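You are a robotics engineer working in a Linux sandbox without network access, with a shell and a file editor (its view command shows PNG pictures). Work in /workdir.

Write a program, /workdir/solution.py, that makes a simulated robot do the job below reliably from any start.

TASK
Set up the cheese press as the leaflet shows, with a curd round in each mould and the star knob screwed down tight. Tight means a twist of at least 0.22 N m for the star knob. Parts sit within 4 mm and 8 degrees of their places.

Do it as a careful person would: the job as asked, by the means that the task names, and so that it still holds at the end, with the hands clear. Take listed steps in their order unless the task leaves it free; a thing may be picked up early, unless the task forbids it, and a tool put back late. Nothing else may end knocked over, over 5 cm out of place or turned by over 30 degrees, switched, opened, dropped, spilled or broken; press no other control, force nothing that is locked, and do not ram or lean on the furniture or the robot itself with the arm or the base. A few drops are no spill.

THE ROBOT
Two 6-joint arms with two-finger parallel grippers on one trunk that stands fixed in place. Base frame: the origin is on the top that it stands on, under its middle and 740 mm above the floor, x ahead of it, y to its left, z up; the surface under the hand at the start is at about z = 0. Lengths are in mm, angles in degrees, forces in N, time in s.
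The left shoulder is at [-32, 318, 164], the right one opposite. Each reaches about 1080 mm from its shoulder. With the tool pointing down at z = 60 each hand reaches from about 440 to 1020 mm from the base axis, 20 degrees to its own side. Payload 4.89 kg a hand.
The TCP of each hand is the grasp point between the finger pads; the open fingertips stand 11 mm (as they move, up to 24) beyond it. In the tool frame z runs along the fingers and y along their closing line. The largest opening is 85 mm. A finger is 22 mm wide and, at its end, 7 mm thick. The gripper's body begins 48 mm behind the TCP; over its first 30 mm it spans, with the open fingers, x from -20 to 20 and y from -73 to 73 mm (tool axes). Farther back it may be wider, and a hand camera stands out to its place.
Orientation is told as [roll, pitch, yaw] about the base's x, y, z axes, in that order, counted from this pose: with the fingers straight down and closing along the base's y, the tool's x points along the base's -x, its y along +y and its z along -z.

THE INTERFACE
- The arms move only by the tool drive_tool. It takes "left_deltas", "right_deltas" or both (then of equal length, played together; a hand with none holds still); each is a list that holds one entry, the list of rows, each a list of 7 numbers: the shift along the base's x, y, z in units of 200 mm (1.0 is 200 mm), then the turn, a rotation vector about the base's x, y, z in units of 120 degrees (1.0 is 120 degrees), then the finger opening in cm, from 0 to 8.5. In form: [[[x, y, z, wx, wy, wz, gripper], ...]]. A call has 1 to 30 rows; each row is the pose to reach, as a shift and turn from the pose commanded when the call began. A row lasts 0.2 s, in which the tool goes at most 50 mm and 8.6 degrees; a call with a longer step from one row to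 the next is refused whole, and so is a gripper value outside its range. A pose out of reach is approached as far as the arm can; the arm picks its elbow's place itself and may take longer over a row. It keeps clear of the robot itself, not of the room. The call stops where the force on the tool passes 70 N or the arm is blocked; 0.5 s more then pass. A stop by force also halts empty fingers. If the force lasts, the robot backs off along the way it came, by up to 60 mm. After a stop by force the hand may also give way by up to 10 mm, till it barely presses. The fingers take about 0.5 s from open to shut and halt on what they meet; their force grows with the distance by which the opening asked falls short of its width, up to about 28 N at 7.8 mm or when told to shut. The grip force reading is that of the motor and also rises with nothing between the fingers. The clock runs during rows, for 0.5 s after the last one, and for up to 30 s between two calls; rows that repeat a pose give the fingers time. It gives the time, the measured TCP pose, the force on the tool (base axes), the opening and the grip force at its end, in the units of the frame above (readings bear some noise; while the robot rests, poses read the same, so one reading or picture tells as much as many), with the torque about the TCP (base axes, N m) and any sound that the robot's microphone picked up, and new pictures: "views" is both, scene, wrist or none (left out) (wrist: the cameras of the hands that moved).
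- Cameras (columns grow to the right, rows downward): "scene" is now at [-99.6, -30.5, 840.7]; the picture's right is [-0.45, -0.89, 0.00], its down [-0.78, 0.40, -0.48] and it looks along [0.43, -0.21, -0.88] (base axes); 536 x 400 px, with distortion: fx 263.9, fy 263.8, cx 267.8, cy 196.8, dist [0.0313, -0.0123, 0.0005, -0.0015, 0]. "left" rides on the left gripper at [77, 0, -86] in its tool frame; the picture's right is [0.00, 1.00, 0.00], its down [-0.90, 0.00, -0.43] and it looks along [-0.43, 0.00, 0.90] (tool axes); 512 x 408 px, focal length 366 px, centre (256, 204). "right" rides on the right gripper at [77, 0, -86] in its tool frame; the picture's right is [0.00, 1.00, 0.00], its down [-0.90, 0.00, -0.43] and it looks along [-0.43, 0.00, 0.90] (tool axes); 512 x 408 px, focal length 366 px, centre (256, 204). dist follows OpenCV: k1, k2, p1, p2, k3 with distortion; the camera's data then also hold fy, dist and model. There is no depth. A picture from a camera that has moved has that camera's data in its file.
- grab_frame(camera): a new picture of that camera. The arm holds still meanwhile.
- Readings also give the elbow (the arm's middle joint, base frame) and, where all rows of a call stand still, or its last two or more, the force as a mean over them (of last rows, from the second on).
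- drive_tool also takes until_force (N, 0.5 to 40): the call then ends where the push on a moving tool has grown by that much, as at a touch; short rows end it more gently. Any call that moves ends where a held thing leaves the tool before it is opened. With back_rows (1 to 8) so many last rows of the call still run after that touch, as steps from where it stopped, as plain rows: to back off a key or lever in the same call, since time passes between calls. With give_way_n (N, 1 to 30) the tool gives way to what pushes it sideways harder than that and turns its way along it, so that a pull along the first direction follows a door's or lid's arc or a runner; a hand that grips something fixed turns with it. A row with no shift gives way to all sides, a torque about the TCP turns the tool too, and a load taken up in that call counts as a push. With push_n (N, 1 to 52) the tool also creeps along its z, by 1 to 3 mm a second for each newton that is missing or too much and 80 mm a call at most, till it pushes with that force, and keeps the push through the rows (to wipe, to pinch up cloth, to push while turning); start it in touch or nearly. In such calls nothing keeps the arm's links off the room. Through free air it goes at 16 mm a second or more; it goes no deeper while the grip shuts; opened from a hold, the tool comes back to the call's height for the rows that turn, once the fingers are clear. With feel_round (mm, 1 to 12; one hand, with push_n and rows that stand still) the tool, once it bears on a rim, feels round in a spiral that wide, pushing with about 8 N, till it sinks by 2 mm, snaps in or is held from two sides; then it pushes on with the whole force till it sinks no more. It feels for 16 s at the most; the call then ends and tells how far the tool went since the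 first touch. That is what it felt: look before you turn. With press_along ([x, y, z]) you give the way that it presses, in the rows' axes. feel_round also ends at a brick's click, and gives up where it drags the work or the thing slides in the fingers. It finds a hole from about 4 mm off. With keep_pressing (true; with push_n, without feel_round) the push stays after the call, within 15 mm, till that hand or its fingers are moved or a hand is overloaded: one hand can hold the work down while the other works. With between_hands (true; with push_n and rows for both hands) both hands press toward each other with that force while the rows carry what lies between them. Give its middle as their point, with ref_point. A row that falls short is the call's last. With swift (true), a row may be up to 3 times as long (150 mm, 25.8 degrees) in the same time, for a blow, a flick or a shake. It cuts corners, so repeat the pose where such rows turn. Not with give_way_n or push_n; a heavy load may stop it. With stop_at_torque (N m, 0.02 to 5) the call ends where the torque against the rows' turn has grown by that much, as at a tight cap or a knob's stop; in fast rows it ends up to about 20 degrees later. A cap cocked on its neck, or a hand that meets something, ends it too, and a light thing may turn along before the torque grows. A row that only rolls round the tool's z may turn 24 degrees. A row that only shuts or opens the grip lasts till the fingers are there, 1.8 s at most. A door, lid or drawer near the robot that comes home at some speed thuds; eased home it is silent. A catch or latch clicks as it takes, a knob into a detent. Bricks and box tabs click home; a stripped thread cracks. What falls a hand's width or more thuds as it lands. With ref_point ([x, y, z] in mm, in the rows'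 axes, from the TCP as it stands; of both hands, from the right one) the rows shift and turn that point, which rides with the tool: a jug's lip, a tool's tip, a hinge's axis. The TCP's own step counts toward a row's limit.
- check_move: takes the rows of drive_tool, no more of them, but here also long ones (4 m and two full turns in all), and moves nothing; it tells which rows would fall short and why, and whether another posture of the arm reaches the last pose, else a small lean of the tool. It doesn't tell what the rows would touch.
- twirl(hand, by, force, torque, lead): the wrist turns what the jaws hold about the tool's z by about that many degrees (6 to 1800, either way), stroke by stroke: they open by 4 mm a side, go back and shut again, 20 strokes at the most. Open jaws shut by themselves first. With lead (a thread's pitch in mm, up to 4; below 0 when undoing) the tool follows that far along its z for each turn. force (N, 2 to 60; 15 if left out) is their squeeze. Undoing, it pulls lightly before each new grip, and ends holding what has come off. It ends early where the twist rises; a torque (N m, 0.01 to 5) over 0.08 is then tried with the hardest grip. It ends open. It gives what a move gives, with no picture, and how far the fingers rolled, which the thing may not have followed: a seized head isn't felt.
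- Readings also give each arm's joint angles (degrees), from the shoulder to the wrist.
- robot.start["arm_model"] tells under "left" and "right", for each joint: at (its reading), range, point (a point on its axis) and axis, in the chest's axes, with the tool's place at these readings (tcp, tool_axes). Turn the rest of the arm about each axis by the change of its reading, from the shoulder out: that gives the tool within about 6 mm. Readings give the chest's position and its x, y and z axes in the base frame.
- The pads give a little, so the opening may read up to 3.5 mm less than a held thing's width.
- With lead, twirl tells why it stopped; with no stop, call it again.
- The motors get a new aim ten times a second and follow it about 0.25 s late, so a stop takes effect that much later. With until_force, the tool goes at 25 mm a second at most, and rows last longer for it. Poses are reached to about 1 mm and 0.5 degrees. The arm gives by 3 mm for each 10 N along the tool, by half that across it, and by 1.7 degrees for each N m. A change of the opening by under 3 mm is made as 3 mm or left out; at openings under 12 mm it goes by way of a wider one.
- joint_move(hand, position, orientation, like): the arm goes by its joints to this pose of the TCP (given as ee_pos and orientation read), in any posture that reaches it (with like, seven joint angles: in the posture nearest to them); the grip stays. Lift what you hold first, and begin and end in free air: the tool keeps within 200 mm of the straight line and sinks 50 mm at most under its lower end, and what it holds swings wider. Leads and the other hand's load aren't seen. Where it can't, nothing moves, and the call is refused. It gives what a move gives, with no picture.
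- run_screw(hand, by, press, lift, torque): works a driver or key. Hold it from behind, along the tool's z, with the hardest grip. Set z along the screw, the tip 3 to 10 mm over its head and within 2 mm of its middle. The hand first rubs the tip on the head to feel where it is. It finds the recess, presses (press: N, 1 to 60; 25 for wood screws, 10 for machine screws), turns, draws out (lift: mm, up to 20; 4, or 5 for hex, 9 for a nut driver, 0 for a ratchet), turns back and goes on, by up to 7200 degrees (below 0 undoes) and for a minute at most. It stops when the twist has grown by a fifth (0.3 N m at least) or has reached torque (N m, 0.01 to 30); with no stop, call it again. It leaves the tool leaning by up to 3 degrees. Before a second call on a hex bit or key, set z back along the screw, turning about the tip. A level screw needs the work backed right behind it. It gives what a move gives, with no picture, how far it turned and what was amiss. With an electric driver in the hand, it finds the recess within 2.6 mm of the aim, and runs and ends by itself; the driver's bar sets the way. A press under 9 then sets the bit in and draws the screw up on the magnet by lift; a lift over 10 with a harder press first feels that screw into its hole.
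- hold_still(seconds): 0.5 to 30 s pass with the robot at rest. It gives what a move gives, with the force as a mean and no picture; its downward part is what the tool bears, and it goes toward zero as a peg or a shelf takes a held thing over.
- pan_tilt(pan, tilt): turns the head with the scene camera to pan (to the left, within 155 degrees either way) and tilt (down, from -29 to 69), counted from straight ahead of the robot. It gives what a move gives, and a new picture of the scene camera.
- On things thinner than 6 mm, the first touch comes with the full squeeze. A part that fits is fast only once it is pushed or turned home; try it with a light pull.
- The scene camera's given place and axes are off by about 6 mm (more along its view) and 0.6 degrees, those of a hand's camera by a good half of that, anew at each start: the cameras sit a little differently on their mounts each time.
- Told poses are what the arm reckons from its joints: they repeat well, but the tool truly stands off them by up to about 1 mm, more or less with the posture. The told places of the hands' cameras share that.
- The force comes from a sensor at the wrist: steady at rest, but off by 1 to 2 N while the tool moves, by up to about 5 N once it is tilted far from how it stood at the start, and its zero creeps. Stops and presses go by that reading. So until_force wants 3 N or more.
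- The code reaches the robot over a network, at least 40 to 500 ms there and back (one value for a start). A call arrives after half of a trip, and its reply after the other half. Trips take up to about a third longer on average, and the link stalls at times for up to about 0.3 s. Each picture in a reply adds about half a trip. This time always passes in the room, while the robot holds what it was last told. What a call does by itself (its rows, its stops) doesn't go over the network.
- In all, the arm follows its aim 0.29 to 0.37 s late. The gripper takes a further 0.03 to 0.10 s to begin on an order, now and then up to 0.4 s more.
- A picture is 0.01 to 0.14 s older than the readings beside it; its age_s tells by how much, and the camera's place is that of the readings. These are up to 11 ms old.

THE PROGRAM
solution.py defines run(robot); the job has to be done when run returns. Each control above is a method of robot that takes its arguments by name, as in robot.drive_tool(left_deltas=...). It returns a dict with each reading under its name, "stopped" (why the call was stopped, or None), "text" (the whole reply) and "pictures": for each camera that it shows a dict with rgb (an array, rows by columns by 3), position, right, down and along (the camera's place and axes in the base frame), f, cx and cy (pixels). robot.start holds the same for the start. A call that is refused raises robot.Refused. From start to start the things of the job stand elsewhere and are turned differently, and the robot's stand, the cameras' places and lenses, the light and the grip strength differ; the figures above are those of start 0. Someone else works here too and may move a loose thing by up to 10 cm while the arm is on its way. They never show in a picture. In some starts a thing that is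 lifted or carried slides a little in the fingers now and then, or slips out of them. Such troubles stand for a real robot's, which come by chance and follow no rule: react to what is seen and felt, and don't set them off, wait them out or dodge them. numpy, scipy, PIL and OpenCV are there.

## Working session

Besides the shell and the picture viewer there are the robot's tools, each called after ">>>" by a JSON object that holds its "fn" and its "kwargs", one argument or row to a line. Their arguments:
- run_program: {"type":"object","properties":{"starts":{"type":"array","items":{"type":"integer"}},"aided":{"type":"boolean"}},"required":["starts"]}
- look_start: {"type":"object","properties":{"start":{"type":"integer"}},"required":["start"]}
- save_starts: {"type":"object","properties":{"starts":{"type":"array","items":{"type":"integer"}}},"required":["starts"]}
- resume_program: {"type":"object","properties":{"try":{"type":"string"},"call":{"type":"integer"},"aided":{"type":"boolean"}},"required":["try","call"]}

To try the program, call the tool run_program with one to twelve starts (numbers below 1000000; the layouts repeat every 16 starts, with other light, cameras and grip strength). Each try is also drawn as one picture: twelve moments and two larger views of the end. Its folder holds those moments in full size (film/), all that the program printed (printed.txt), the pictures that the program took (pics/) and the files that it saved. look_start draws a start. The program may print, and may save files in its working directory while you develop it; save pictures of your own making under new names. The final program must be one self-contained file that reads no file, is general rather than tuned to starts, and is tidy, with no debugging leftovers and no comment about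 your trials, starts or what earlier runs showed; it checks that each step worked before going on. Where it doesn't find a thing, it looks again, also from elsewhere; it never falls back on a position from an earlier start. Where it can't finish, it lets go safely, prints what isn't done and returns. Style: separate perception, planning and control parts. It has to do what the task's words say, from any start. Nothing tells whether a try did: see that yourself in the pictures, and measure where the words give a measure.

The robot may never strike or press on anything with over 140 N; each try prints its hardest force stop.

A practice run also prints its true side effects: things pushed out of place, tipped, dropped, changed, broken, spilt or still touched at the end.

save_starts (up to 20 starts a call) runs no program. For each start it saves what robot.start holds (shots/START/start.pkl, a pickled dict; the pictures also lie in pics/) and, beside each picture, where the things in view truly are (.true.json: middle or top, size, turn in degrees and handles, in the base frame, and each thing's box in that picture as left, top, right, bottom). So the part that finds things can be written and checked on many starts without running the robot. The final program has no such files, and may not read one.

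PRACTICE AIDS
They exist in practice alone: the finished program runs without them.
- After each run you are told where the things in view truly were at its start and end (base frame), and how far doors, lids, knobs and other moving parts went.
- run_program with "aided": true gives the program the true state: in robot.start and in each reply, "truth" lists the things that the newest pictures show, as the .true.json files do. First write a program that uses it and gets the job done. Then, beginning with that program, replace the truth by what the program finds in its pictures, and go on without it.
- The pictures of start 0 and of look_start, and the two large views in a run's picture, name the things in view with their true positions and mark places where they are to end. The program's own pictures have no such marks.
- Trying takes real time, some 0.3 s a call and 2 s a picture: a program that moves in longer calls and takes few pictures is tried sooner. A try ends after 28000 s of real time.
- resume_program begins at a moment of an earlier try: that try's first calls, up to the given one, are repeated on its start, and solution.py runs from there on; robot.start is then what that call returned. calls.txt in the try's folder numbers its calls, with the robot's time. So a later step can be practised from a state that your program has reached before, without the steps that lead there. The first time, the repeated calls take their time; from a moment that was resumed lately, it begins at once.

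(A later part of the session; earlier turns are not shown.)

```bash
cd /workdir; cat dev/src/16_stock.py dev/src/20_kin.py dev/src/25_room.py
```

```text
# =============================================================================
# PERCEPTION: taking stock of the table and keeping track of things
# =============================================================================

INVENTORY = {  # how many there are and the least score to believe in one; large things come first
    "leaflet": (1, 0.3), "base": (1, 0.35), "pan": (1, 0.3), "board": (1, 0.3), "slate": (1, 0.28), "bar": (1, 0.35),
    "mould": (2, 0.35), "follower": (2, 0.25), "curd": (2, 0.25), "knob": (1, 0.19), "washer": (1, 0.25),
    "spring": (1, 0.12)}
MOUNT_SPREAD = np.array([4.0, 4.0, 4.0, 0.5, 0.5, 0.5])
COARSE_TO_FINE = (12, 9, 7, 5, 4, 3, 2, 2, 2)
GOOD_SHARE, SURE_SHARE = 0.45, 0.7
CLUTTER_HEIGHT = 120.0


class TableMap:
    """A grid over the table that tells where the views show it bare and where they show something on it."""
    PITCH = 10.0

    def __init__(self, room, views):
        steps = np.arange(-1300.0, 1301.0, self.PITCH)
        self.cells = at_height(np.dstack(np.meshgrid(steps, steps)), 0.0)
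        self.on_table = room.within_edges(self.cells).min(axis=-1) > 10
        self.views, self.shown = views, [self.where(view.shows) for view in views]
        self.bare = np.any([ndimage.binary_erosion(shown & self.where(view.bare), np.ones((3, 3)))
                            for view, shown in zip(views, self.shown)], axis=0)
        self.busy = np.any(self.shown, axis=0) & ~self.bare

    def where(self, test, among=None):
        result = (self.on_table if among is None else among).copy()
        result[result] = test(self.cells[result])
        return result

    def busy_region(self, spacing):
        busy = self.cells[self.busy][:, :2]
        cells = lattice(*(np.arange(low, high, spacing) for low, high in zip(busy.min(axis=0), busy.max(axis=0))))
        return cells[np.isfinite(cKDTree(busy).query(cells, distance_upper_bound=0.8 * self.PITCH)[0])]

    def open_cells(self):
        """A coarse choice of the cells that lie well within bare stretches."""
        return self.cells[::3, ::3][ndimage.binary_erosion(self.bare, iterations=4)[::3, ::3]][:, :2]

    def clutter(self, things):
        """Heaps of points round whatever stands there that is none of the things. Wide ones are taken to be tall."""
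        strange = np.zeros_like(self.busy)
        for view, shown in zip(self.views, self.shown):
            left = shown & self.busy
            for thing in things:
                left &= ~self.where(lambda cells: hidden(view.pose[:3, 3], cells, thing.pose, SHAPES[thing.kind], 12.0), left)
            strange |= left
        labels, count = ndimage.label(ndimage.binary_opening(strange, np.ones((4, 4))))
        heaps = []
        for label in range(1, count + 1):
            patch = self.cells[labels == label][:, :2]
            height = np.clip(1.3 * np.ptp(patch, axis=0).max(), CLUTTER_HEIGHT, LEAFLET_RIDGE[2])
            heaps.append(np.vstack([at_height(patch, z) for z in np.linspace(15, height, 7)]))
        return heaps


def is_lying(thing):
    return tilt_of(thing.pose) > 45


def resting_spread(thing, others):
    """How far a thing at rest may be from its pose. On the edge of a support it may lean."""
    if is_lying(thing):
        return np.array([0.4, 4.0, 4.0, 6.0, 0.05, 0.01])
    for other in others:
        if other.kind in SUPPORTS and thing.kind not in SUPPORTS + ("base",):
            outline_gaps = slab_distance(at_height(moved(inverse(other.pose), thing.points())[:, :2], 1.0), SHAPES[other.kind][:1])
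            if outline_gaps.min() < 1 and outline_gaps.max() > 0:
                return np.array([4.0, 4.0, 2.0, 6.0, 6.0, 4.0 * (thing.kind in SYMMETRY) + 0.01])
    return np.array([4.0, 4.0, 0.4, 0.05, 0.05, 4.0 * (thing.kind in SYMMETRY) + 0.01])


def calibrate(views, things):
    """Fits the things and one camera's place on its hand together. Gives that place."""
    sharp = [thing for thing in things if thing.kind not in ("leaflet", "spring") and not is_lying(thing)]
    if sharp:
        fit(sharp, [resting_spread(thing, things) for thing in sharp], views, things, COARSE_TO_FINE, MOUNT_SPREAD)
    return views[0].mount


def take_stock(room, views, overviews=()):
    """Adds to the room the things that it lacks and that the views show."""
    table = TableMap(room, views)
    for kind, (count, least) in INVENTORY.items():
        lacking = count - len(room.all(kind))
        if lacking > 0:
            found = search(kind, [*views, *(overviews if kind == "leaflet" else ())], table.busy_region, room.things, lacking)
            for score, thing in found[:lacking]:
                if score > least:
                    room.add(thing)
    return table


def square_round(point, half):
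    return lambda spacing: lattice(*[np.arange(-half, half + 0.1, spacing)] * 2) + point[:2]


def locate(thing, views, things, reach=130.0):
    """Fits a thing to the views, at its last place or else at likely ones near it. Tells whether it was found."""
    others = [other for other in things if other is not thing]

    def fitted(guess, bonus=0.0):
        share = fit([guess], [resting_spread(guess, others)], views, others, COARSE_TO_FINE)[0]
        return share + bonus, share, guess

    results = [fitted(Thing(thing.kind, thing.pose))]
    if results[0][0] < SURE_SHARE or is_lying(thing):
        found = search(thing.kind, views, square_round(thing.middle, reach), others)[:3]
        results += [fitted(guess, score / 2) for score, guess in found if score > INVENTORY[thing.kind][1]]
    _, share, best = max(results, key=lambda result: result[0])
    note("locate", thing.kind, [np.round(result[:2], 2).tolist() for result in results])
    if share > GOOD_SHARE:
        thing.pose = nearest_twin(best, thing.pose)
    return share > GOOD_SHARE


def is_still_there(thing, view, things):
    """Whether a close view shows a thing at its pose."""
    probe, others = Thing(thing.kind, thing.pose), [other for other in things if other is not thing]
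    share = fit([probe], [resting_spread(probe, others)], [view], others, (8, 6, 4, 3, 3, 3))[0]
    note("down", round(share, 2), (probe.middle - thing.middle))
    return share > 0.35 and np.linalg.norm(probe.middle - thing.middle) < 5


def colour_share(thing, view, others):
    """How much of a thing's top has the right colour in a view."""
    points = moved(thing.pose, np.vstack([top_face(slab, 2.0, 2.0) for slab in SHAPES[thing.kind]]) + 0.3 * UP)
    seen = view.shows(points)
    for other in [thing, *others]:
        seen &= ~hidden(view.pose[:3, 3], points, other.pose, SHAPES[other.kind])
    return colour_likeness(sample(view.colours, view.pixels(points[seen])), thing.kind).sum() / (seen.sum() + 10)


def seated_part(kind, seat, views, things):
    """The part that the views show on a seat, or None. Within a mould, edges are unsure and the colour decides."""
    parts = [Thing(kind, seat @ turn(z=yaw)) for yaw in (range(0, 60, 10) if kind == "knob" else (0,))]
    shares = [fit([part], [upright_spread(kind, 2.0, 0.7, 0.5)], views, things, COARSE_TO_FINE[2:])[0] for part in parts]
    part, share = parts[np.argmax(shares)], max(shares)
    note("placed", len(views), round(share, 2), (part.pose - seat)[:3, 3], turn_between(seat, part.pose), [round(float(colour_share(part, view, things)), 2) for view in views])
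    if kind in ("curd", "follower"):
        present = share > 0.35 and max(colour_share(part, view, things) for view in views) > 0.5
    else:
        present = share > 0.55
    if not present or np.linalg.norm((part.pose - seat)[:3, 3]) > 4.5:
        return None
    return Thing(kind, standing(*part.pose[:2, 3], seat[2, 3], yaw_of(part.pose)))


def nearest_twin(thing, pose):
    """Of the poses in which a thing looks the same, the one that is turned least from a given pose."""
    if is_lying(thing):
        return thing.pose
    yaw = yaw_of(inverse(thing.pose) @ pose)
    return thing.pose @ turn(z=yaw - (wrapped(yaw, SYMMETRY[thing.kind]) if thing.kind in SYMMETRY else 0))


def upright_spread(kind, aside, along, lean):
    """How far a thing may be off: across its axis, along it, and in its lean and its turn."""
    return np.array([aside, aside, along, lean, lean, 2.0 * (kind in SYMMETRY) + 0.01])


def place_in_hand(load, view):
    """Fits a held thing to its hand's view. Gives the share of its edges found, and its pose in tool axes.

    It is taken to have slid only where that fits clearly better.
    """
    squashed = view.tool @ np.diag([1, (view.opening + 0.5) / 48 if load.kind == "curd" else 1, 1, 1])

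    def fitted(guess, along, lean, handicap):
        thing = Thing(load.kind, squashed @ guess)
        share = fit([thing], [upright_spread(load.kind, 2.0, along, lean)], [view], (), COARSE_TO_FINE)[0]
        return share - handicap, inverse(squashed) @ thing.pose

    results = [fitted(load.pose, 0.1, 0.1, 0.0), fitted(load.pose, 2.5, 3.0, 0.2 if load.kind == "spring" else 0.1)]
    if max(share for share, _ in results) < 0.55:
        pinch = shift(z=finger_reach(view.opening) - 6)
        results += [fitted(pinch @ turn(y=swing) @ inverse(pinch) @ load.pose @ shift(z=-sunk), 2.5, 3.0, 0.15)
                    for sunk, swing in lattice([0, 5, 10], [0, -8, 8, -18, 18])[1:]]
    share, pose = max(results, key=lambda result: result[0])
    note("held", [round(float(r[0]), 2) for r in results[:2]], len(results), round(share, 2), (pose - load.pose)[:3, 3], turn_between(load.pose, pose), view.opening)
    return share, pose
# =============================================================================
# PLANNING: arm kinematics and clearances
# =============================================================================

FOOT = {"left": np.array([60.0, 420.0, 164.0]), "right": np.array([60.0, -420.0, 164.0])}
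SIDE = {"left": -1.0, "right": 1.0}
UPPER_ARM, FOREARM, WRIST_ASIDE, WRIST_AHEAD, WRIST_TO_TCP = 425.0, 392.0, 134.0, 100.0, 242.1
JOINT_LOW = np.array([-167.0, -92.0, 8.0, -63.0, 15.0, -172.0])
JOINT_HIGH = np.array([167.0, 109.0, 162.5, 270.0, 165.0, 172.0])


def arm_skeleton(hand, joints):
    """Joint centres, link directions and the tool pose for rows of six joint angles."""
    q = np.radians(np.atleast_2d(joints))
    side = SIDE[hand]
    cos, sin = np.cos(q[:, :1] * side), np.sin(q[:, :1] * side)
    ahead = np.hstack([cos, sin, 0 * cos])
    aside = side * np.hstack([-sin, cos, 0 * cos])
    lean, bend = q[:, 1:2], q[:, 1:2] + q[:, 2:3]
    pitch = bend - q[:, 3:4]
    elbow = FOOT[hand] + UPPER_ARM * (ahead * np.sin(lean) + UP * np.cos(lean))
    wrist = elbow + FOREARM * (ahead * np.sin(bend) + UP * np.cos(bend))
    out = ahead * np.cos(pitch) - UP * np.sin(pitch)
    back = ahead * np.sin(pitch) + UP * np.cos(pitch)
    z = aside * np.cos(q[:, 4:5]) - back * np.sin(q[:, 4:5])
    roll = side * q[:, 5:6]
    x = -out * np.cos(roll) - np.cross(z, out) * np.sin(roll)
    knuckle = wrist + WRIST_ASIDE * aside + WRIST_AHEAD * out
    tool = np.tile(np.eye(4), (len(q), 1, 1))
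    tool[:, :3, :] = np.stack([x, np.cross(z, x), z, knuckle + WRIST_TO_TCP * z], axis=-1)
    return SimpleNamespace(aside=aside, elbow=elbow, wrist=wrist, out=out, knuckle=knuckle, tool=tool)


def tool_poses(hand, joints):
    return arm_skeleton(hand, joints).tool


def joint_angles(hand, tools):
    """Elbow-up joint angles for tool poses; rows of NaN where a pose is out of reach."""
    tools = np.reshape(tools, (-1, 4, 4))
    side = SIDE[hand]
    x, z = tools[:, :3, 0], tools[:, :3, 2]
    knuckle = tools[:, :3, 3] - WRIST_TO_TCP * z - FOOT[hand]
    with np.errstate(invalid="ignore", divide="ignore"):
        heading = np.arctan2(knuckle[:, 1], knuckle[:, 0])
        heading -= side * np.arcsin(WRIST_ASIDE / np.hypot(knuckle[:, 0], knuckle[:, 1]))
        ahead = np.stack([np.cos(heading), np.sin(heading), 0 * heading], axis=1)
        aside = side * np.cross(UP, ahead)
        swing = np.arccos(np.clip(dot(z, aside), -1, 1))
        pitch = np.arctan2(-dot(z, ahead), -z[:, 2])
        out = ahead * np.cos(pitch)[:, None] - UP * np.sin(pitch)[:, None]
        wrist = knuckle - WRIST_AHEAD * out
        reach, height = dot(wrist, ahead), wrist[:, 2]
        elbow = np.arccos((reach ** 2 + height ** 2 - UPPER_ARM ** 2 - FOREARM ** 2) / (2 * UPPER_ARM * FOREARM))
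        lean = np.arctan2(reach, height) - np.arctan2(FOREARM * np.sin(elbow), UPPER_ARM + FOREARM * np.cos(elbow))
        roll = np.arctan2(-dot(x, np.cross(z, out)), -dot(x, out))
        q = np.degrees(np.stack([side * heading, lean, elbow, lean + elbow - pitch, swing, side * roll], axis=1))
        q[:, 0] = wrapped(q[:, 0])
        q[~((q >= JOINT_LOW) & (q <= JOINT_HIGH)).all(axis=1)] = np.nan
    return q


def arm_capsules(hand, joints, opening=WIDE_OPEN, load=None):
    """Both ends and the radii of capsules round an arm: seven for its links, then those of its hand and load."""
    s = arm_skeleton(hand, joints)
    foot = np.broadcast_to(FOOT[hand], s.elbow.shape)
    links = [(foot - 140 * UP, foot + 20 * UP, 66),
             (foot + 38 * s.aside, foot + 158 * s.aside, 61),
             (foot + 138 * s.aside, s.elbow + 138 * s.aside, 52),
             (s.elbow + 27 * s.aside, s.elbow + 150 * s.aside, 58),
             (s.elbow + 7 * s.aside, s.wrist + 7 * s.aside, 40),
             (s.wrist - 13 * s.aside, s.wrist + 127 * s.aside, 41),
             (s.knuckle - 110 * s.out, s.knuckle + 10 * s.out, 41)]
    half = opening / 2
    carried = [((0, 0, -262), (0, 0, -110), 42), ((0, -50, -70), (0, 50, -70), 24),
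               ((0, -half - 12, -32), (0, half + 12, -32), 21), ((0, -half, 8), (0, half, 8), 16),
               ((35, 0, -116), (81, 0, -99), 21), ((-42, 0, -110), (-42, 0, -92), 22)]
    for one, other, radius in carried + ([load.capsule()] if load else []):
        links.append((moved(s.tool, np.array(one, float)), moved(s.tool, np.array(other, float)), radius))
    ones, others, radii = zip(*links)
    return np.stack(ones, axis=1), np.stack(others, axis=1), np.array(radii, float)


def segment_gaps(a0, a1, b0, b1):
    """Shortest distances between two sets of line segments."""
    u, v, w = a1 - a0, b1 - b0, a0 - b0
    uu, uv, vv, uw, vw = dot(u, u) + 1e-9, dot(u, v), dot(v, v) + 1e-9, dot(u, w), dot(v, w)
    s = np.clip((uv * vw - vv * uw) / (uu * vv - uv ** 2 + 1e-6), 0, 1)
    t = np.clip((uv * s + vw) / vv, 0, 1)
    s = np.clip((uv * t - uw) / uu, 0, 1)
    return np.linalg.norm(w + s[..., None] * u - t[..., None] * v, axis=-1)


def capsule_gaps(first, second):
    """Per row, the least gap between any capsule of the first set and any of the second."""
    (a0, a1, ra), (b0, b1, rb) = first, second
    gaps = segment_gaps(a0[..., :, None, :], a1[..., :, None, :], b0[..., None, :, :], b1[..., None, :, :])
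    return (gaps - ra[:, None] - rb[None, :]).min(axis=(-2, -1))


def some(capsules, which):
    return capsules[0][..., which, :], capsules[1][..., which, :], capsules[2][which]


def spheres(capsules):
    """Centres and radii of spheres that fill capsules."""
    ones, others, radii = capsules
    counts = np.ceil(np.linalg.norm(ones[0] - others[0], axis=-1) / (0.8 * radii)).astype(int) + 1
    which = np.repeat(np.arange(len(radii)), counts)
    shares = np.concatenate([np.linspace(0, 1, count) for count in counts])[:, None]
    return ones[:, which] + shares * (others - ones)[:, which], radii[which]


def body_gaps(hand, arm):
    """Per row, the least gap of an arm's capsules to each other and to the other arm's foot."""
    other_foot = some(arm_capsules(OTHER[hand], np.zeros(6)), slice(0, 1))
    return np.min([capsule_gaps(some(arm, slice(6, None)), some(arm, slice(0, 3))),
                   capsule_gaps(some(arm, slice(8, None)), some(arm, slice(4, 5))),
                   capsule_gaps(some(arm, slice(3, None)), other_foot)], axis=0)


def arm_gaps(hand, joints, other_arm):
    """Per row of joints, the gap between that arm, less its foot, and the other arm in any of its postures."""
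    ones, others, radii = some(arm_capsules(hand, joints), slice(1, None))
    return capsule_gaps((ones[:, None], others[:, None], radii), some(other_arm, slice(1, None))).min(axis=1)


HIGH_TRAVEL, LOW_TRAVEL = 290.0, 70.0


class Room:
    """What is known of the surroundings: the table's edges, the things on it and other clutter."""

    def __init__(self, edges):
        self.edges = edges
        self.things = []
        self.clutter = [self.far_strip()]
        self.bare_cells = np.zeros((0, 2))
        self.travel_height = HIGH_TRAVEL

    def far_strip(self):
        """Points over the table's far side. Tall things are assumed there until the table has been mapped."""
        far = np.argmin(self.edges[:, 2] + np.roll(self.edges[:, 2], 2) - self.edges[:, 0])
        points = at_height(lattice(*[np.arange(-1300.0, 1301.0, 20.0)] * 2), CLUTTER_HEIGHT)
        insets = self.within_edges(points)
        return points[(insets.min(axis=1) > 0) & (insets[:, far] < 230)]

    def add(self, thing):
        """Enters a thing, in place of any clutter that it accounts for."""
        self.things.append(thing)
        self.clutter = [heap for heap in self.clutter if np.linalg.norm((heap.mean(axis=0) - thing.middle)[:2]) > 40
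                        or thing.kind == "leaflet"]

    def all(self, kind):
        return [thing for thing in self.things if thing.kind == kind]

    def obstacles(self, without=()):
        points = [thing.points() for thing in self.things if thing not in without]
        return cKDTree(np.vstack([*points, *self.clutter, MAST_SKIN]))

    def within_edges(self, points):
        return self.edges[:, 2] - points[..., :2] @ self.edges[:, :2].T

    def wall_gaps(self, points):
        """A wall is assumed at each edge of the table; behind the robot it is assumed farther out."""
        return (self.within_edges(points) + 300 * (self.edges[:, 0] < -0.3)).min(axis=-1)

    def floor(self, points):
        """The least height for free travel; beyond the table there may be furniture."""
        return np.where(self.within_edges(points).min(axis=-1) > -60, self.travel_height, HIGH_TRAVEL)


class Space:
    """Where one arm may go. Its methods give margins in mm; below zero a posture is ruled out."""

    def __init__(self, room, hand, without=(), other_joints=None):
        self.room, self.hand = room, hand
        self.obstacles = room.obstacles(without)
        self.other_arm = None if other_joints is None else arm_capsules(OTHER[hand], other_joints)

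    def margins(self, arm, bulky):
        """Margins of an arm's capsules, of which only the bulky ones are compared with things on the table."""
        centres, radii = spheres(some(arm, slice(1, None)))
        margins = [body_gaps(self.hand, arm) - 22, capsule_gaps(some(arm, slice(2, None)), MAST_CAPSULES) - 14,
                   (self.room.wall_gaps(centres) - radii).min(axis=1) - 35]
        if self.other_arm is not None:
            margins.append(capsule_gaps(some(arm, slice(1, None)), self.other_arm) - 32)
        centres, radii = spheres(some(arm, bulky))
        gaps = self.obstacles.query(centres, distance_upper_bound=120.0)[0] - radii
        margins += [gaps.min(axis=1) - 10, (centres[..., 2] - radii).min(axis=1) - 15]
        return np.min(margins, axis=0).clip(None, 30)

    def travel_margins(self, joints, opening=WIDE_OPEN, load=None):
        """Margins for moving freely, well above the loose things."""
        joints = np.atleast_2d(joints)
        reachable = np.isfinite(joints).all(axis=1)
        arm = arm_capsules(self.hand, np.nan_to_num(joints), opening, load)
        ones, others, radii = some(arm, slice(4, None))
        heights = np.min([(ends[..., 2] - radii - self.room.floor(ends)).min(axis=1) for ends in (ones, others)], axis=0)
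        return np.where(reachable, np.minimum(self.margins(arm, slice(1, None)), heights), -1e3)

    def hand_gap(self, tools, slabs):
        """The least gap, over some poses, between the hand's true shape and what it could come down on."""
        corners = np.vstack([at_height(outline(slab, 50.0)[0], z) for slab in slabs for z in slab[5:7]])
        gap = 30.0
        for tool in tools:
            lowest = moved(tool, corners)[:, 2].min()
            near = self.obstacles.data[self.obstacles.query_ball_point(moved(tool, -85 * UP), 135.0)]
            near = moved(inverse(tool), near[near[:, 2] > lowest - 0.8])
            gap = slab_distance(near, slabs).min(initial=gap) if lowest > 0.5 else -1.0
            if gap < 0:
                break
        return gap

    def load_gap(self, tools, load):
        """The least gap, over some poses, between what the hand holds and anything else."""
        points = moved(tools[:, None], load.points())
        return min(30.0, self.obstacles.query(points, distance_upper_bound=30.0)[0].min())

    def route(self, start, goal, opening=WIDE_OPEN, load=None, caution=0.0):
        """Postures to pass through in straight joint moves, from one posture to another, with a margin to spare."""
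        ends = np.array([start, goal])
        slack = np.minimum(self.travel_margins(ends, opening, load) - caution, 0) - 1

        def free(one, other):
            joints = np.linspace(one, other, int(joint_distance(one, other) / 15) + 2)
            near_end = joint_distance(joints[:, None], ends) < 150
            return (self.travel_margins(joints, opening, load) >= caution + (near_end * slack).min(axis=1)).all()

        if free(start, goal):
            return ends
        random = np.random.default_rng()
        raised = [joint_angles(self.hand, shift(z=z) @ tool_poses(self.hand, ends)) for z in (50, 100, 170, 250)]
        for count, spread, headings in ((80, 1.0, 0), (0, 0.0, 2), (0, 0.0, 5), (150, 1.5, 3), (400, 2.5, 5)):
            nodes = start + random.uniform(-0.1, 1.1, (count, 1)) * (goal - start)
            folds = folded(np.linspace(start[0], goal[0], headings), np.linspace(start[5], goal[5], min(headings, 3)))
            nodes = np.vstack([nodes + spread * random.normal(size=(count, 4)) @ DETOURS, folds, *raised])
            nodes = nodes[((nodes >= JOINT_LOW) & (nodes <= JOINT_HIGH)).all(axis=1)]
            nodes = np.vstack([ends, nodes[self.travel_margins(nodes, opening, load) > caution + 4]])
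            chain = shortest_chain(nodes, free, patience=100 + 60 * headings)
            if chain is not None:
                return nodes[chain]
        raise Trouble(f"there is no free way for the {self.hand} arm")


FOLDS = ((0, 90), (-12, 100), (-22, 62), (-24, 90), (-35, 115), (-5, 40))
DETOURS = np.array([[25.0, 0, 0, 0, 0, 0], [0, 16, 0, 16, 0, 0], [0, 0, 18, 18, 0, 0], [0, 0, 0, 0, 0, 40]])


def folded(headings, rolls):
    """Postures with the hand drawn in and high, pointing down."""
    return np.reshape([[heading, lean, bend, lean + bend, 90.0, roll]
                       for heading in headings for roll in rolls for lean, bend in FOLDS], (-1, 6))


def joint_distance(one, other):
    """Roughly how far, in mm, some part of the arm goes between two postures."""
    return np.linalg.norm((one - other) * (13.0, 13.0, 10.0, 6.0, 5.0, 3.0), axis=-1)


def shortest_chain(nodes, free, patience):
    """Indices of a short chain of free steps from the first node to the second; steps are checked on demand."""
    lengths = joint_distance(nodes[:, None], nodes) + 60
    checked = set()
    for _ in range(patience):
        before = dijkstra(lengths, indices=0, return_predecessors=True)[1]
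        chain = [1]
        while chain[0] > 0:
            chain.insert(0, before[chain[0]])
        if chain[0] < 0:
            return None
        steps = [step for step in zip(chain, chain[1:]) if step not in checked]
        for one, other in steps:
            if not free(nodes[one], nodes[other]):
                lengths[one, other] = lengths[other, one] = 0
                break
            checked.add((one, other))
        else:
            return chain
    return None
```

```bash
cd /workdir; cat dev/src/27_survey.py dev/src/30_grasp.py dev/src/32_press.py dev/src/40_control.py
```

```text
class Survey:
    """Chooses high viewpoints, one after another, until the table has been seen all over."""

    def __init__(self, room, optics):
        self.room, self.optics = room, optics
        steps = np.arange(-1200.0, 1201.0, 30.0)
        cells = at_height(lattice(steps, steps), 0.0)
        from_feet = np.min([np.linalg.norm((cells - FOOT[hand])[:, :2], axis=1) for hand in HANDS], axis=0)
        on_table = room.within_edges(cells).min(axis=1) > 20
        self.cells = cells[on_table & (from_feet > 95) & (from_feet < 950) & (np.hypot(*cells.T[:2]) > 55)]
        self.need = np.ones(len(self.cells))
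        self.joints, self.shown = np.zeros((0, 6)), np.zeros((0, len(self.cells)))

    def shown_by(self, camera):
        return camera.shows(self.cells + 10 * UP, 25) & camera.shows(self.cells + 40 * UP, 15)

    def note(self, view, worth=1.0):
        """Lowers the need to see what a view has shown, and most where it shows the bare table."""
        shown = self.shown_by(view)
        bare = view.bare(self.cells[:, None] + at_height(lattice(*[np.arange(-28.0, 29.0, 7.0)] * 2), 0.0)).all(axis=1)
        self.need[shown & bare] *= 0.05
        self.need[shown] *= 1 - 0.75 * worth

    def prepare(self, hand, other_joints):
        """Lists the postures that look down from high up, and which cells each one shows."""
        spots = self.cells[(self.cells[:, :2] % 90 == 0).all(axis=1)]
        tools = np.array([shift(x, y, 335.0) @ pointing_down(yaw + 30 * (index % 2), 25.0)
                          for index, (x, y, _) in enumerate(spots) for yaw in range(0, 360, 60)])
        joints = joint_angles(hand, tools)
        free = Space(self.room, hand, other_joints=other_joints).travel_margins(joints) > 18
        ones, others, radii = some(arm_capsules(hand, joints[free]), slice(0, 3))
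        other_ones, other_others, _ = some(arm_capsules(OTHER[hand], other_joints), slice(0, 3))
        cameras = [Camera(tool @ self.optics[hand].camera_in_tool, self.optics[hand].lens, tool,
                          capsules=[(one, other, radii), (other_ones[0], other_others[0], radii)])
                   for tool, one, other in zip(tools[free], ones, others)]
        self.joints = joints[free]
        self.shown = np.reshape([self.shown_by(camera) for camera in cameras], (-1, len(self.cells)))

    def next_posture(self, now, least_gain):
        """The posture most worth a picture, if one is left."""
        gains = self.shown @ self.need
        if not (gains > least_gain).any():
            return None
        best = np.argmax(np.where(gains > least_gain, gains / (joint_distance(self.joints, now) + 1200), 0))
        self.shown[joint_distance(self.joints, self.joints[best]) < 100] = False
        return self.joints[best]


def postures_round(space, thing):
    """Postures that look at a thing from all round, from near and far, in the order of the wrist's roll."""
    top, postures = (*thing.middle[:2], thing.points()[:, 2].max()), []
    for sector in range(6):
        tools = np.array([shift(*top) @ pointing_down(60 * sector + yaw) @ shift(-aside, 0, -height)
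                          for height in ((70.0, 110.0), (150.0, 110.0))[sector % 2]
                          for aside in (35.0, 0.0, 70.0) for yaw in (0, 20, -20)])
        joints = joint_angles(space.hand, tools)
        postures += list(joints[space.travel_margins(joints) > 5][:1])
    return np.reshape(sorted(postures, key=lambda posture: posture[5]), (-1, 6))


def calibration_postures(space, things):
    """Postures round the first of the large things that can be looked at from nearly all sides."""
    best = np.zeros((0, 6))
    large = [thing for kind in INVENTORY if kind != "leaflet" for thing in things if thing.kind == kind]
    for thing in large[:5]:
        if len(best) < 5:
            best = max(best, postures_round(space, thing), key=len)
    return best


def viewing_posture(space, hover, load, guides, optics):
    """A posture near a pose from which the tops of some things show past the load."""
    tops = np.vstack([thinned(moved(guide.pose, points[points[:, 2] > points[:, 2].max() - 13]), 20)
                      for guide in guides for points in [EDGES[guide.kind][0]]])
    offsets = lattice([0.0, -35.0, -70.0], [0.0, -30.0, 30.0, -60.0, 60.0])
    ahead = unit(hover[:3, 0] * (1, 1, 0))
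    tools = np.array([shift(*(x * ahead + y * np.cross(UP, ahead))) @ hover for x, y in offsets])
    joints, merits = joint_angles(space.hand, tools), -np.linalg.norm(offsets, axis=1) / 400
    for index, tool in enumerate(tools):
        camera = Camera(tool @ optics.camera_in_tool, optics.lens, tool, GRIPS[load.kind].width)
        merits[index] += np.mean(camera.shows(tops, 30) & ~hidden(camera.pose[:3, 3], tops, tool @ load.pose, SHAPES[load.kind], 8.0))
    margins = space.travel_margins(joints, GRIPS[load.kind].width, load)
    return joints[np.argmax(merits - 10 * (margins < min(0, margins[0])))]
# =============================================================================
# PLANNING: grasps, and the ways to and from them
# =============================================================================

def grip_rule(width, pinch, lowest, approaches, hold, release, most_tilt, sites=((0, 0, 0, 0),)):
    """How a kind is held: its width at the pinch's height, how low the pads go and the openings to use.

    Sites are the x, y and yaw of the hand on the thing, each with a cost.
    """
    return SimpleNamespace(**locals())


PAN_SITES = ([(-32, y, 0, 0) for y in (-44.85, 44.85)] + [(32, y, 0, 8) for y in (-44.85, 44.85)]
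             + [(x, 0, 90, 25) for x in (-99.8, 99.8)])
BAR_SITES = [(0, 0, 0, 0), (-30, 0, 0, 14), (-64, 0, 0, 24), (64, 0, 0, 28)]
GRIPS = {"pan": grip_rule(2.3, 15, 5.5, (8,), 0, 8, 15, PAN_SITES),
         "mould": grip_rule(58, 46, 32, (76, 66), 50, 67, 45),
         "curd": grip_rule(48, 42, 35, (68, 57), 41, 57, 15),
         "follower": grip_rule(24, 28, 14, (42, 32), 14, 36, 45),
         "bar": grip_rule(34, 12, 6, (48, 41), 24, 44, 45, BAR_SITES),
         "spring": grip_rule(19, 21, 8, (34, 26), 11, 29, 45),
         "washer": grip_rule(28, 8, 1.8, (42, 35), 18, 36, 15),
         "knob": grip_rule(45, 16, 4, (62, 54), 35, 56, 30)}
PAD_HALF_WIDTH = 11.0
WAY_SHARES = np.array([0.0, 0.07, 0.17, 0.32, 0.52, 0.75, 1.0])
GOOD_MERIT = 52.0
STRETCHED_ELBOW = 26.0


def grasps(kind, lying=False):
    """Tool poses in a thing's frame with their tilts and costs, the cheapest first."""
    rule, result = GRIPS[kind], []
    for tilt in (45, -45, 90) if lying else range(-rule.most_tilt, rule.most_tilt + 1, 15):
        sine, cosine = abs(np.sin(np.radians(tilt))), np.cos(np.radians(tilt))
        if lying:
            pinch, depth = SHAPES[kind][:, 6].max() / 2, min(10, (rule.width / 2 - 1.2 - PAD_HALF_WIDTH * cosine) / sine)
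        else:
            pinch, depth = rule.pinch, (rule.pinch - rule.lowest - PAD_HALF_WIDTH * sine) / cosine
        for x, y, yaw, cost in rule.sites:
            pose = standing(x, y, pinch, yaw) @ pointing_down(0, tilt) @ shift(z=depth - finger_reach(rule.width))
            result.append(SimpleNamespace(pose=pose, tilt=tilt, cost=cost + 0.6 * abs(tilt)))
    return sorted(result, key=lambda grasp: grasp.cost)


def yaws(step):
    return np.array([turn(z=yaw) for yaw in np.arange(0, 360, step)])


def twins(thing):
    """Turns of a thing's frame that leave it looking the same."""
    turns = yaws(SYMMETRY.get(thing.kind, 15))
    if is_lying(thing) and thing.kind in ("spring", "curd"):
        return np.vstack([turns, shift(z=SHAPES[thing.kind][:, 6].max()) @ turn(x=180) @ turns])
    return turns


def exits(end, load, clear_of=None):
    """Straight moves, with their costs, from a grasp into free air. They lie in the plane between the fingers.

    Off a thing that reaches up to a given height, the move is upright.
    """
    *ends, radius = load.capsule()
    rise = max((clear_of or LOW_TRAVEL) + 12 + radius - moved(end, np.array(ends))[:, 2].min(), LOW_TRAVEL + 32 - end[2, 3])
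    if clear_of:
        return [(rise * UP, 0.0)]
    closing = end[:3, 1]
    up = unit(UP - closing * closing[2])
    ahead = np.cross(closing, up)
    lean = np.round(np.degrees(np.arctan2(-end[:3, 2] @ ahead, -end[:3, 2] @ up)))
    angles = {0.0, lean, *np.clip([lean - 35, lean + 35], -50, 50)}
    return [(rise / up[2] * (up + np.tan(np.radians(angle)) * ahead), 0.25 * abs(angle)) for angle in angles]


class Planner:
    """Finds which hand can take a thing where, and how."""

    def __init__(self, room):
        self.room = room
        self.failed = {hand: np.zeros((0, 6)) for hand in HANDS}

    @contextmanager
    def trying(self, hand, way):
        """Holds any trouble that comes up against a way, so that others are preferred afterwards."""
        try:
            yield
        except Trouble:
            self.failed[hand] = np.vstack([self.failed[hand], way.joints[0]])
            raise

    def best_way(self, space, poses, load, openings, near, clear_of=None):
        """The best straight way between free air and the grasp of a load in one of some poses, or None."""
        ends = poses @ inverse(load.pose)
        level = (np.abs(ends[:, 2, 1]) < 0.25) & (ends[:, 2, 2] < -0.65)
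        ways = [SimpleNamespace(end=end, out=out, cost=cost) for end in ends[level] for out, cost in exits(end, load, clear_of)]
        if not ways:
            return None
        tools = np.array([[shift(*(share * way.out)) @ way.end for share in WAY_SHARES] for way in ways])
        joints = joint_angles(space.hand, tools).reshape(len(ways), -1, 6)
        rows = np.flatnonzero(((joints > JOINT_LOW + 3) & (joints < JOINT_HIGH - 3)).all(axis=(1, 2)))
        if not len(rows):
            return None
        margins = space.margins(arm_capsules(space.hand, joints[rows].reshape(-1, 6)), slice(1, 7)).reshape(len(rows), -1)
        margins = np.minimum(margins.min(axis=1), 30 + 2 * space.travel_margins(joints[rows, -1], openings[0], load).clip(None, 0))
        hopes = margins / 2 + 24 - joint_distance(joints[rows, -1], near) / 150 - [ways[row].cost for row in rows]
        hopes -= (STRETCHED_ELBOW - joints[rows, :, 2].min(axis=1)).clip(0)
        hopes -= 12 * (joint_distance(joints[rows, :1], self.failed[space.hand]) < 120).sum(axis=1)
        best = None
        for hope, row in sorted(zip(hopes[margins > 0], rows[margins > 0]), reverse=True):
            for opening, cost in zip(openings, (0, 10)):
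                if best and hope - cost <= best.merit:
                    break
                gap = space.hand_gap(tools[row], hand_slabs(GRIPS[load.kind].width, opening))
                if gap > 1.5 and not clear_of:
                    gap = min(gap, 2 * space.load_gap(tools[row, 1:], load))
                merit = hope - cost - 2 * max(0.0, 12 - gap)
                if gap > 1.5 and (best is None or merit > best.merit):
                    best = SimpleNamespace(**vars(ways[row]), joints=joints[row], opening=opening, merit=merit, gap=gap)
        return best

    def pick(self, space, thing, grasp, near):
        load = Thing(thing.kind, inverse(grasp.pose))
        return self.best_way(space, thing.pose @ twins(thing), load, GRIPS[thing.kind].approaches, near)

    def place(self, space, load, goal, near):
        return self.best_way(space, goal.poses, load, [GRIPS[load.kind].release], near, goal.clear_of)

    def direct(self, thing, goal, postures, instead_of=None):
        """The best plan to take a thing straight to a goal, or None."""
        spaces, best = [Space(self.room, hand, [instead_of or thing]) for hand in HANDS], None
        for grasp in grasps(thing.kind, is_lying(thing)):
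            if best and best.merit > GOOD_MERIT - grasp.cost + 8 * (grasp.cost == best.grasp.cost):
                break
            for space in spaces if thing.kind != "knob" or not grasp.tilt else ():
                pick = self.pick(space, thing, grasp, postures[space.hand])
                place = pick and self.place(space, Thing(thing.kind, inverse(grasp.pose)), goal, pick.joints[-1])
                if place and (best is None or pick.merit + place.merit - grasp.cost > best.merit):
                    best = SimpleNamespace(thing=thing, hand=space.hand, grasp=grasp, pick=pick, place=place, goal=goal,
                                           merit=pick.merit + place.merit - grasp.cost)
        return best

    def rests(self, kind, hands, attitude, without=()):
        """Goals on the bare table with room for a thing in some attitude, the handiest for some hands first."""
        spots, size = at_height(self.room.bare_cells, 0.0), SKINS[kind][:, 0].max()
        room = cKDTree(self.room.obstacles(without).data[:, :2]).query(spots[:, :2])[0]
        room = np.minimum(room, self.room.within_edges(spots).min(axis=1) - 30) - size
        reaches = np.array([np.linalg.norm((spots - FOOT[hand])[:, :2], axis=1) for hand in hands])
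        costs = (np.abs(reaches - 560) - 180).clip(0).sum(axis=0) + 3 * (70 - room).clip(0)
        costs += 0.15 * np.linalg.norm(spots - self.room.all("base")[0].pose[:3, 3], axis=1)
        order = np.argsort(costs)
        return [SimpleNamespace(poses=shift(*spot) @ yaws(15) @ attitude, clear_of=None, side=None)
                for spot in spots[order][room[order] > 15][:12]]

    def staged(self, thing, goal, postures):
        """A plan to set a thing down where it is easier to take, or None."""
        spaces = {hand: Space(self.room, hand, [thing]) for hand in HANDS}
        plain = Thing(thing.kind, inverse(grasps(thing.kind)[0].pose))
        takers = [hand for hand in HANDS if self.place(spaces[hand], plain, goal, postures[hand])]
        picks = [(pick.merit - grasp.cost, hand, grasp, pick) for grasp in grasps(thing.kind, is_lying(thing)) for hand in HANDS
                 for pick in [self.pick(spaces[hand], thing, grasp, postures[hand])] if pick]
        for merit, hand, grasp, pick in sorted(picks, key=lambda entry: -entry[0])[:4]:
            load, stays_lying = Thing(thing.kind, inverse(grasp.pose)), grasp.tilt == 90
            attitude = shift(*-thing.middle[:2], -thing.points()[:, 2].min()) @ pick.end @ load.pose if stays_lying else np.eye(4)
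            for rest in self.rests(thing.kind, {hand, hand if hand in takers else OTHER[hand]}, attitude, [thing]):
                place = self.place(spaces[hand], load, rest, pick.joints[-1])
                if place and (stays_lying or self.direct(Thing(thing.kind, place.end @ load.pose), goal, postures, thing)):
                    return SimpleNamespace(thing=thing, hand=hand, grasp=grasp, pick=pick, place=place, goal=rest, merit=merit)
        return None
# =============================================================================
# PLANNING: what goes where on the press
# =============================================================================

STEPS = ("pan", "mould", "mould", "curd", "curd", "follower", "follower", "bar", "spring", "washer", "knob")
SEAT_HEIGHT = {"pan": 25.0, "mould": 29.0, "curd": 32.5, "follower": 78.5,
               "bar": 112.5, "spring": 128.5, "washer": 158.5, "knob": 167.0}
ENTRY_HEIGHT = {"mould": 37.0, "curd": 85.0, "follower": 85.0}
RELEASE_ABOVE_SEAT = {"curd": 21.5, "knob": 8.0}


class Press:
    """The base and the parts that are on it so far."""

    def __init__(self):
        self.base = None
        self.parts = {}
        self.in_doubt = False

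    def sides(self, kind):
        """The free places for a kind: either side of the post, or on it."""
        return [side for side in ((-1, 1) if STEPS.count(kind) == 2 else (0,)) if (kind, side) not in self.parts]

    def guides(self, kind, side):
        """The things that a part has to fit onto or into."""
        if kind == "mould":
            return [self.parts["pan", 0]]
        if kind in ("curd", "follower"):
            return [self.parts["mould", side]]
        return [self.base] + ([self.parts["follower", -1], self.parts["follower", 1]] if kind == "bar" else [])

    def seat(self, kind, side):
        """The pose in which a part belongs."""
        guides = self.guides(kind, side)
        x, y, _ = moved(guides[0].pose, np.array([side * SEAT_OFFSET * (kind == "mould"), 0.0, 0.0]))
        yaw = yaw_of(self.base.pose)
        if kind == "bar":
            along = guides[2].pose[:2, 3] - guides[1].pose[:2, 3]
            yaw = np.degrees(np.arctan2(along[1], along[0]))
        return standing(x, y, self.base.pose[2, 3] + SEAT_HEIGHT[kind], yaw)

    def goal(self, kind, side):
        """The poses in which the hand may let go of a part."""
        pose = shift(z=RELEASE_ABOVE_SEAT.get(kind, 0.0)) @ self.seat(kind, side)
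        return SimpleNamespace(poses=pose @ yaws(180 if kind in ("pan", "bar") else 15), clear_of=POST_TOP, side=side)
# =============================================================================
# CONTROL
# =============================================================================

class Arms:
    """Moves the two arms and keeps their latest readings."""

    def __init__(self, robot):
        self.robot, self.reading = robot, robot.start
        self.opening, self.shortfalls = dict.fromkeys(HANDS, WIDE_OPEN), 0
        self.optics = {camera: Optics(picture, self.pose(camera) if camera in HANDS else np.eye(4))
                       for camera, picture in robot.start["pictures"].items()}

    def call(self, control, **arguments):
        try:
            self.reading = {**self.reading, "stopped": None, **getattr(self.robot, control)(**arguments)}
        except self.robot.Refused as refusal:
            raise Trouble(f"{control} was refused: {refusal}") from refusal
        return self.reading

    def pose(self, hand):
        pose = shift(*self.reading[hand + "_ee_pos"])
        pose[:3, :3] = Rotation.from_euler("xyz", self.reading[hand + "_orientation"], degrees=True).as_matrix()
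        return pose @ pointing_down()

    def joints(self, hand):
        return np.delete(np.array(self.reading[hand + "_joint angles"], float), 2)

    def width(self, hand):
        return self.reading[hand + "_grip_width"]

    def drive(self, hand, poses, **options):
        """One call that takes the tool through poses. Tells why it was stopped, if it was."""
        start = self.pose(hand)
        rows = np.column_stack([(poses[:, :3, 3] - start[:3, 3]) / 200, turn_between(start, poses) / 120,
                                np.full(len(poses), self.opening[hand] / 10)])
        return self.call("drive_tool", **{hand + "_deltas": [rows.tolist()]}, **options)["stopped"]

    def play(self, hand, poses):
        """Takes the tool through any number of poses, and checks that it got there."""
        while len(poses):
            swings = np.linalg.norm(turn_between(np.concatenate([[self.pose(hand)], poses[:-1]]), poses), axis=1)
            count = min(30, np.searchsorted(np.cumsum(swings), 165.0))
            stopped = self.drive(hand, poses[:count])
            if stopped:
                raise Trouble(f"the {hand} arm was stopped: {stopped}")
            self.check_arrival(hand, poses[count - 1])
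            poses = poses[count:]

    def check_arrival(self, hand, wanted):
        reached = self.pose(hand)
        if np.linalg.norm((reached - wanted)[:3, 3]) > 4 or np.linalg.norm(turn_between(reached, wanted)) > 2.5:
            self.shortfalls += 1
            raise FellShort(f"the {hand} arm fell short")

    def line(self, hand, pose, step=45.0):
        self.play(hand, steps_between(self.pose(hand), pose, step))

    def feel(self, hand, pose, force, step=5.0):
        """Goes slowly towards a pose until the hand is pushed with a force. Tells how far off it then is."""
        poses = steps_between(self.pose(hand), pose, step)
        for first in range(0, len(poses), 30):
            if self.drive(hand, poses[first:first + 30], until_force=force):
                return np.linalg.norm((self.pose(hand) - pose)[:3, 3])
        self.check_arrival(hand, pose)
        return 0.0

    def feel_round(self, hand, radius, force=8.0):
        """Feels in a spiral for the hole that the load bears beside, and pushes it down into it."""
        self.drive(hand, self.pose(hand)[None], feel_round=radius, push_n=force, press_along=[0, 0, -1])

    def follow(self, hand, postures):
        """Goes through postures in straight joint moves."""
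        legs = [np.linspace(one, other, int(joint_distance(one, other) / 2) + 2)
                for one, other in zip(postures, postures[1:])]
        tools = tool_poses(hand, np.vstack(legs))
        rows = np.maximum(np.linalg.norm(np.diff(tools[:, :3, 3], axis=0), axis=1) / 42,
                          np.linalg.norm(turn_between(tools[:-1], tools[1:]), axis=1) / 7.4).cumsum()
        eased = np.concatenate([[0.4], np.arange(1.1, rows[-1] - 0.4), [rows[-1] - 0.4]]).clip(0, rows[-1])
        self.play(hand, tools[np.append(np.searchsorted(rows, np.sort(eased)) + 1, -1)])

    def grip(self, hand, opening):
        self.opening[hand] = float(np.clip(opening, 0, WIDE_OPEN))
        self.drive(hand, self.pose(hand)[None])

    def twirl(self, hand, angle, torque, lead):
        """Turns what is between the fingers, and ends with them open. Tells why it stopped early, if it did."""
        stopped = self.call("twirl", hand=hand, by=angle, force=25, torque=torque, lead=lead)["stopped"]
        self.opening[hand] = self.width(hand)
        return stopped

    def surroundings(self, hand):
        """What of the robot may stand in a camera's view."""
        links = [some(arm_capsules(arm, self.joints(arm)), slice(0, 5 if arm == hand else None)) for arm in HANDS]
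        return [(ones[0], others[0], radii) for ones, others, radii in links]

    def view(self, camera):
        """The view in the latest reply."""
        hand = {"tool": self.pose(camera), "opening": self.width(camera)} if camera in HANDS else {}
        return self.optics[camera].view(self.reading["pictures"][camera], capsules=self.surroundings(camera), **hand)

    def look(self, hand):
        self.call("grab_frame", camera=hand)
        return self.view(hand)

    def look_round(self, pan, tilt):
        self.call("pan_tilt", pan=pan, tilt=tilt)
        return self.view("scene")
```

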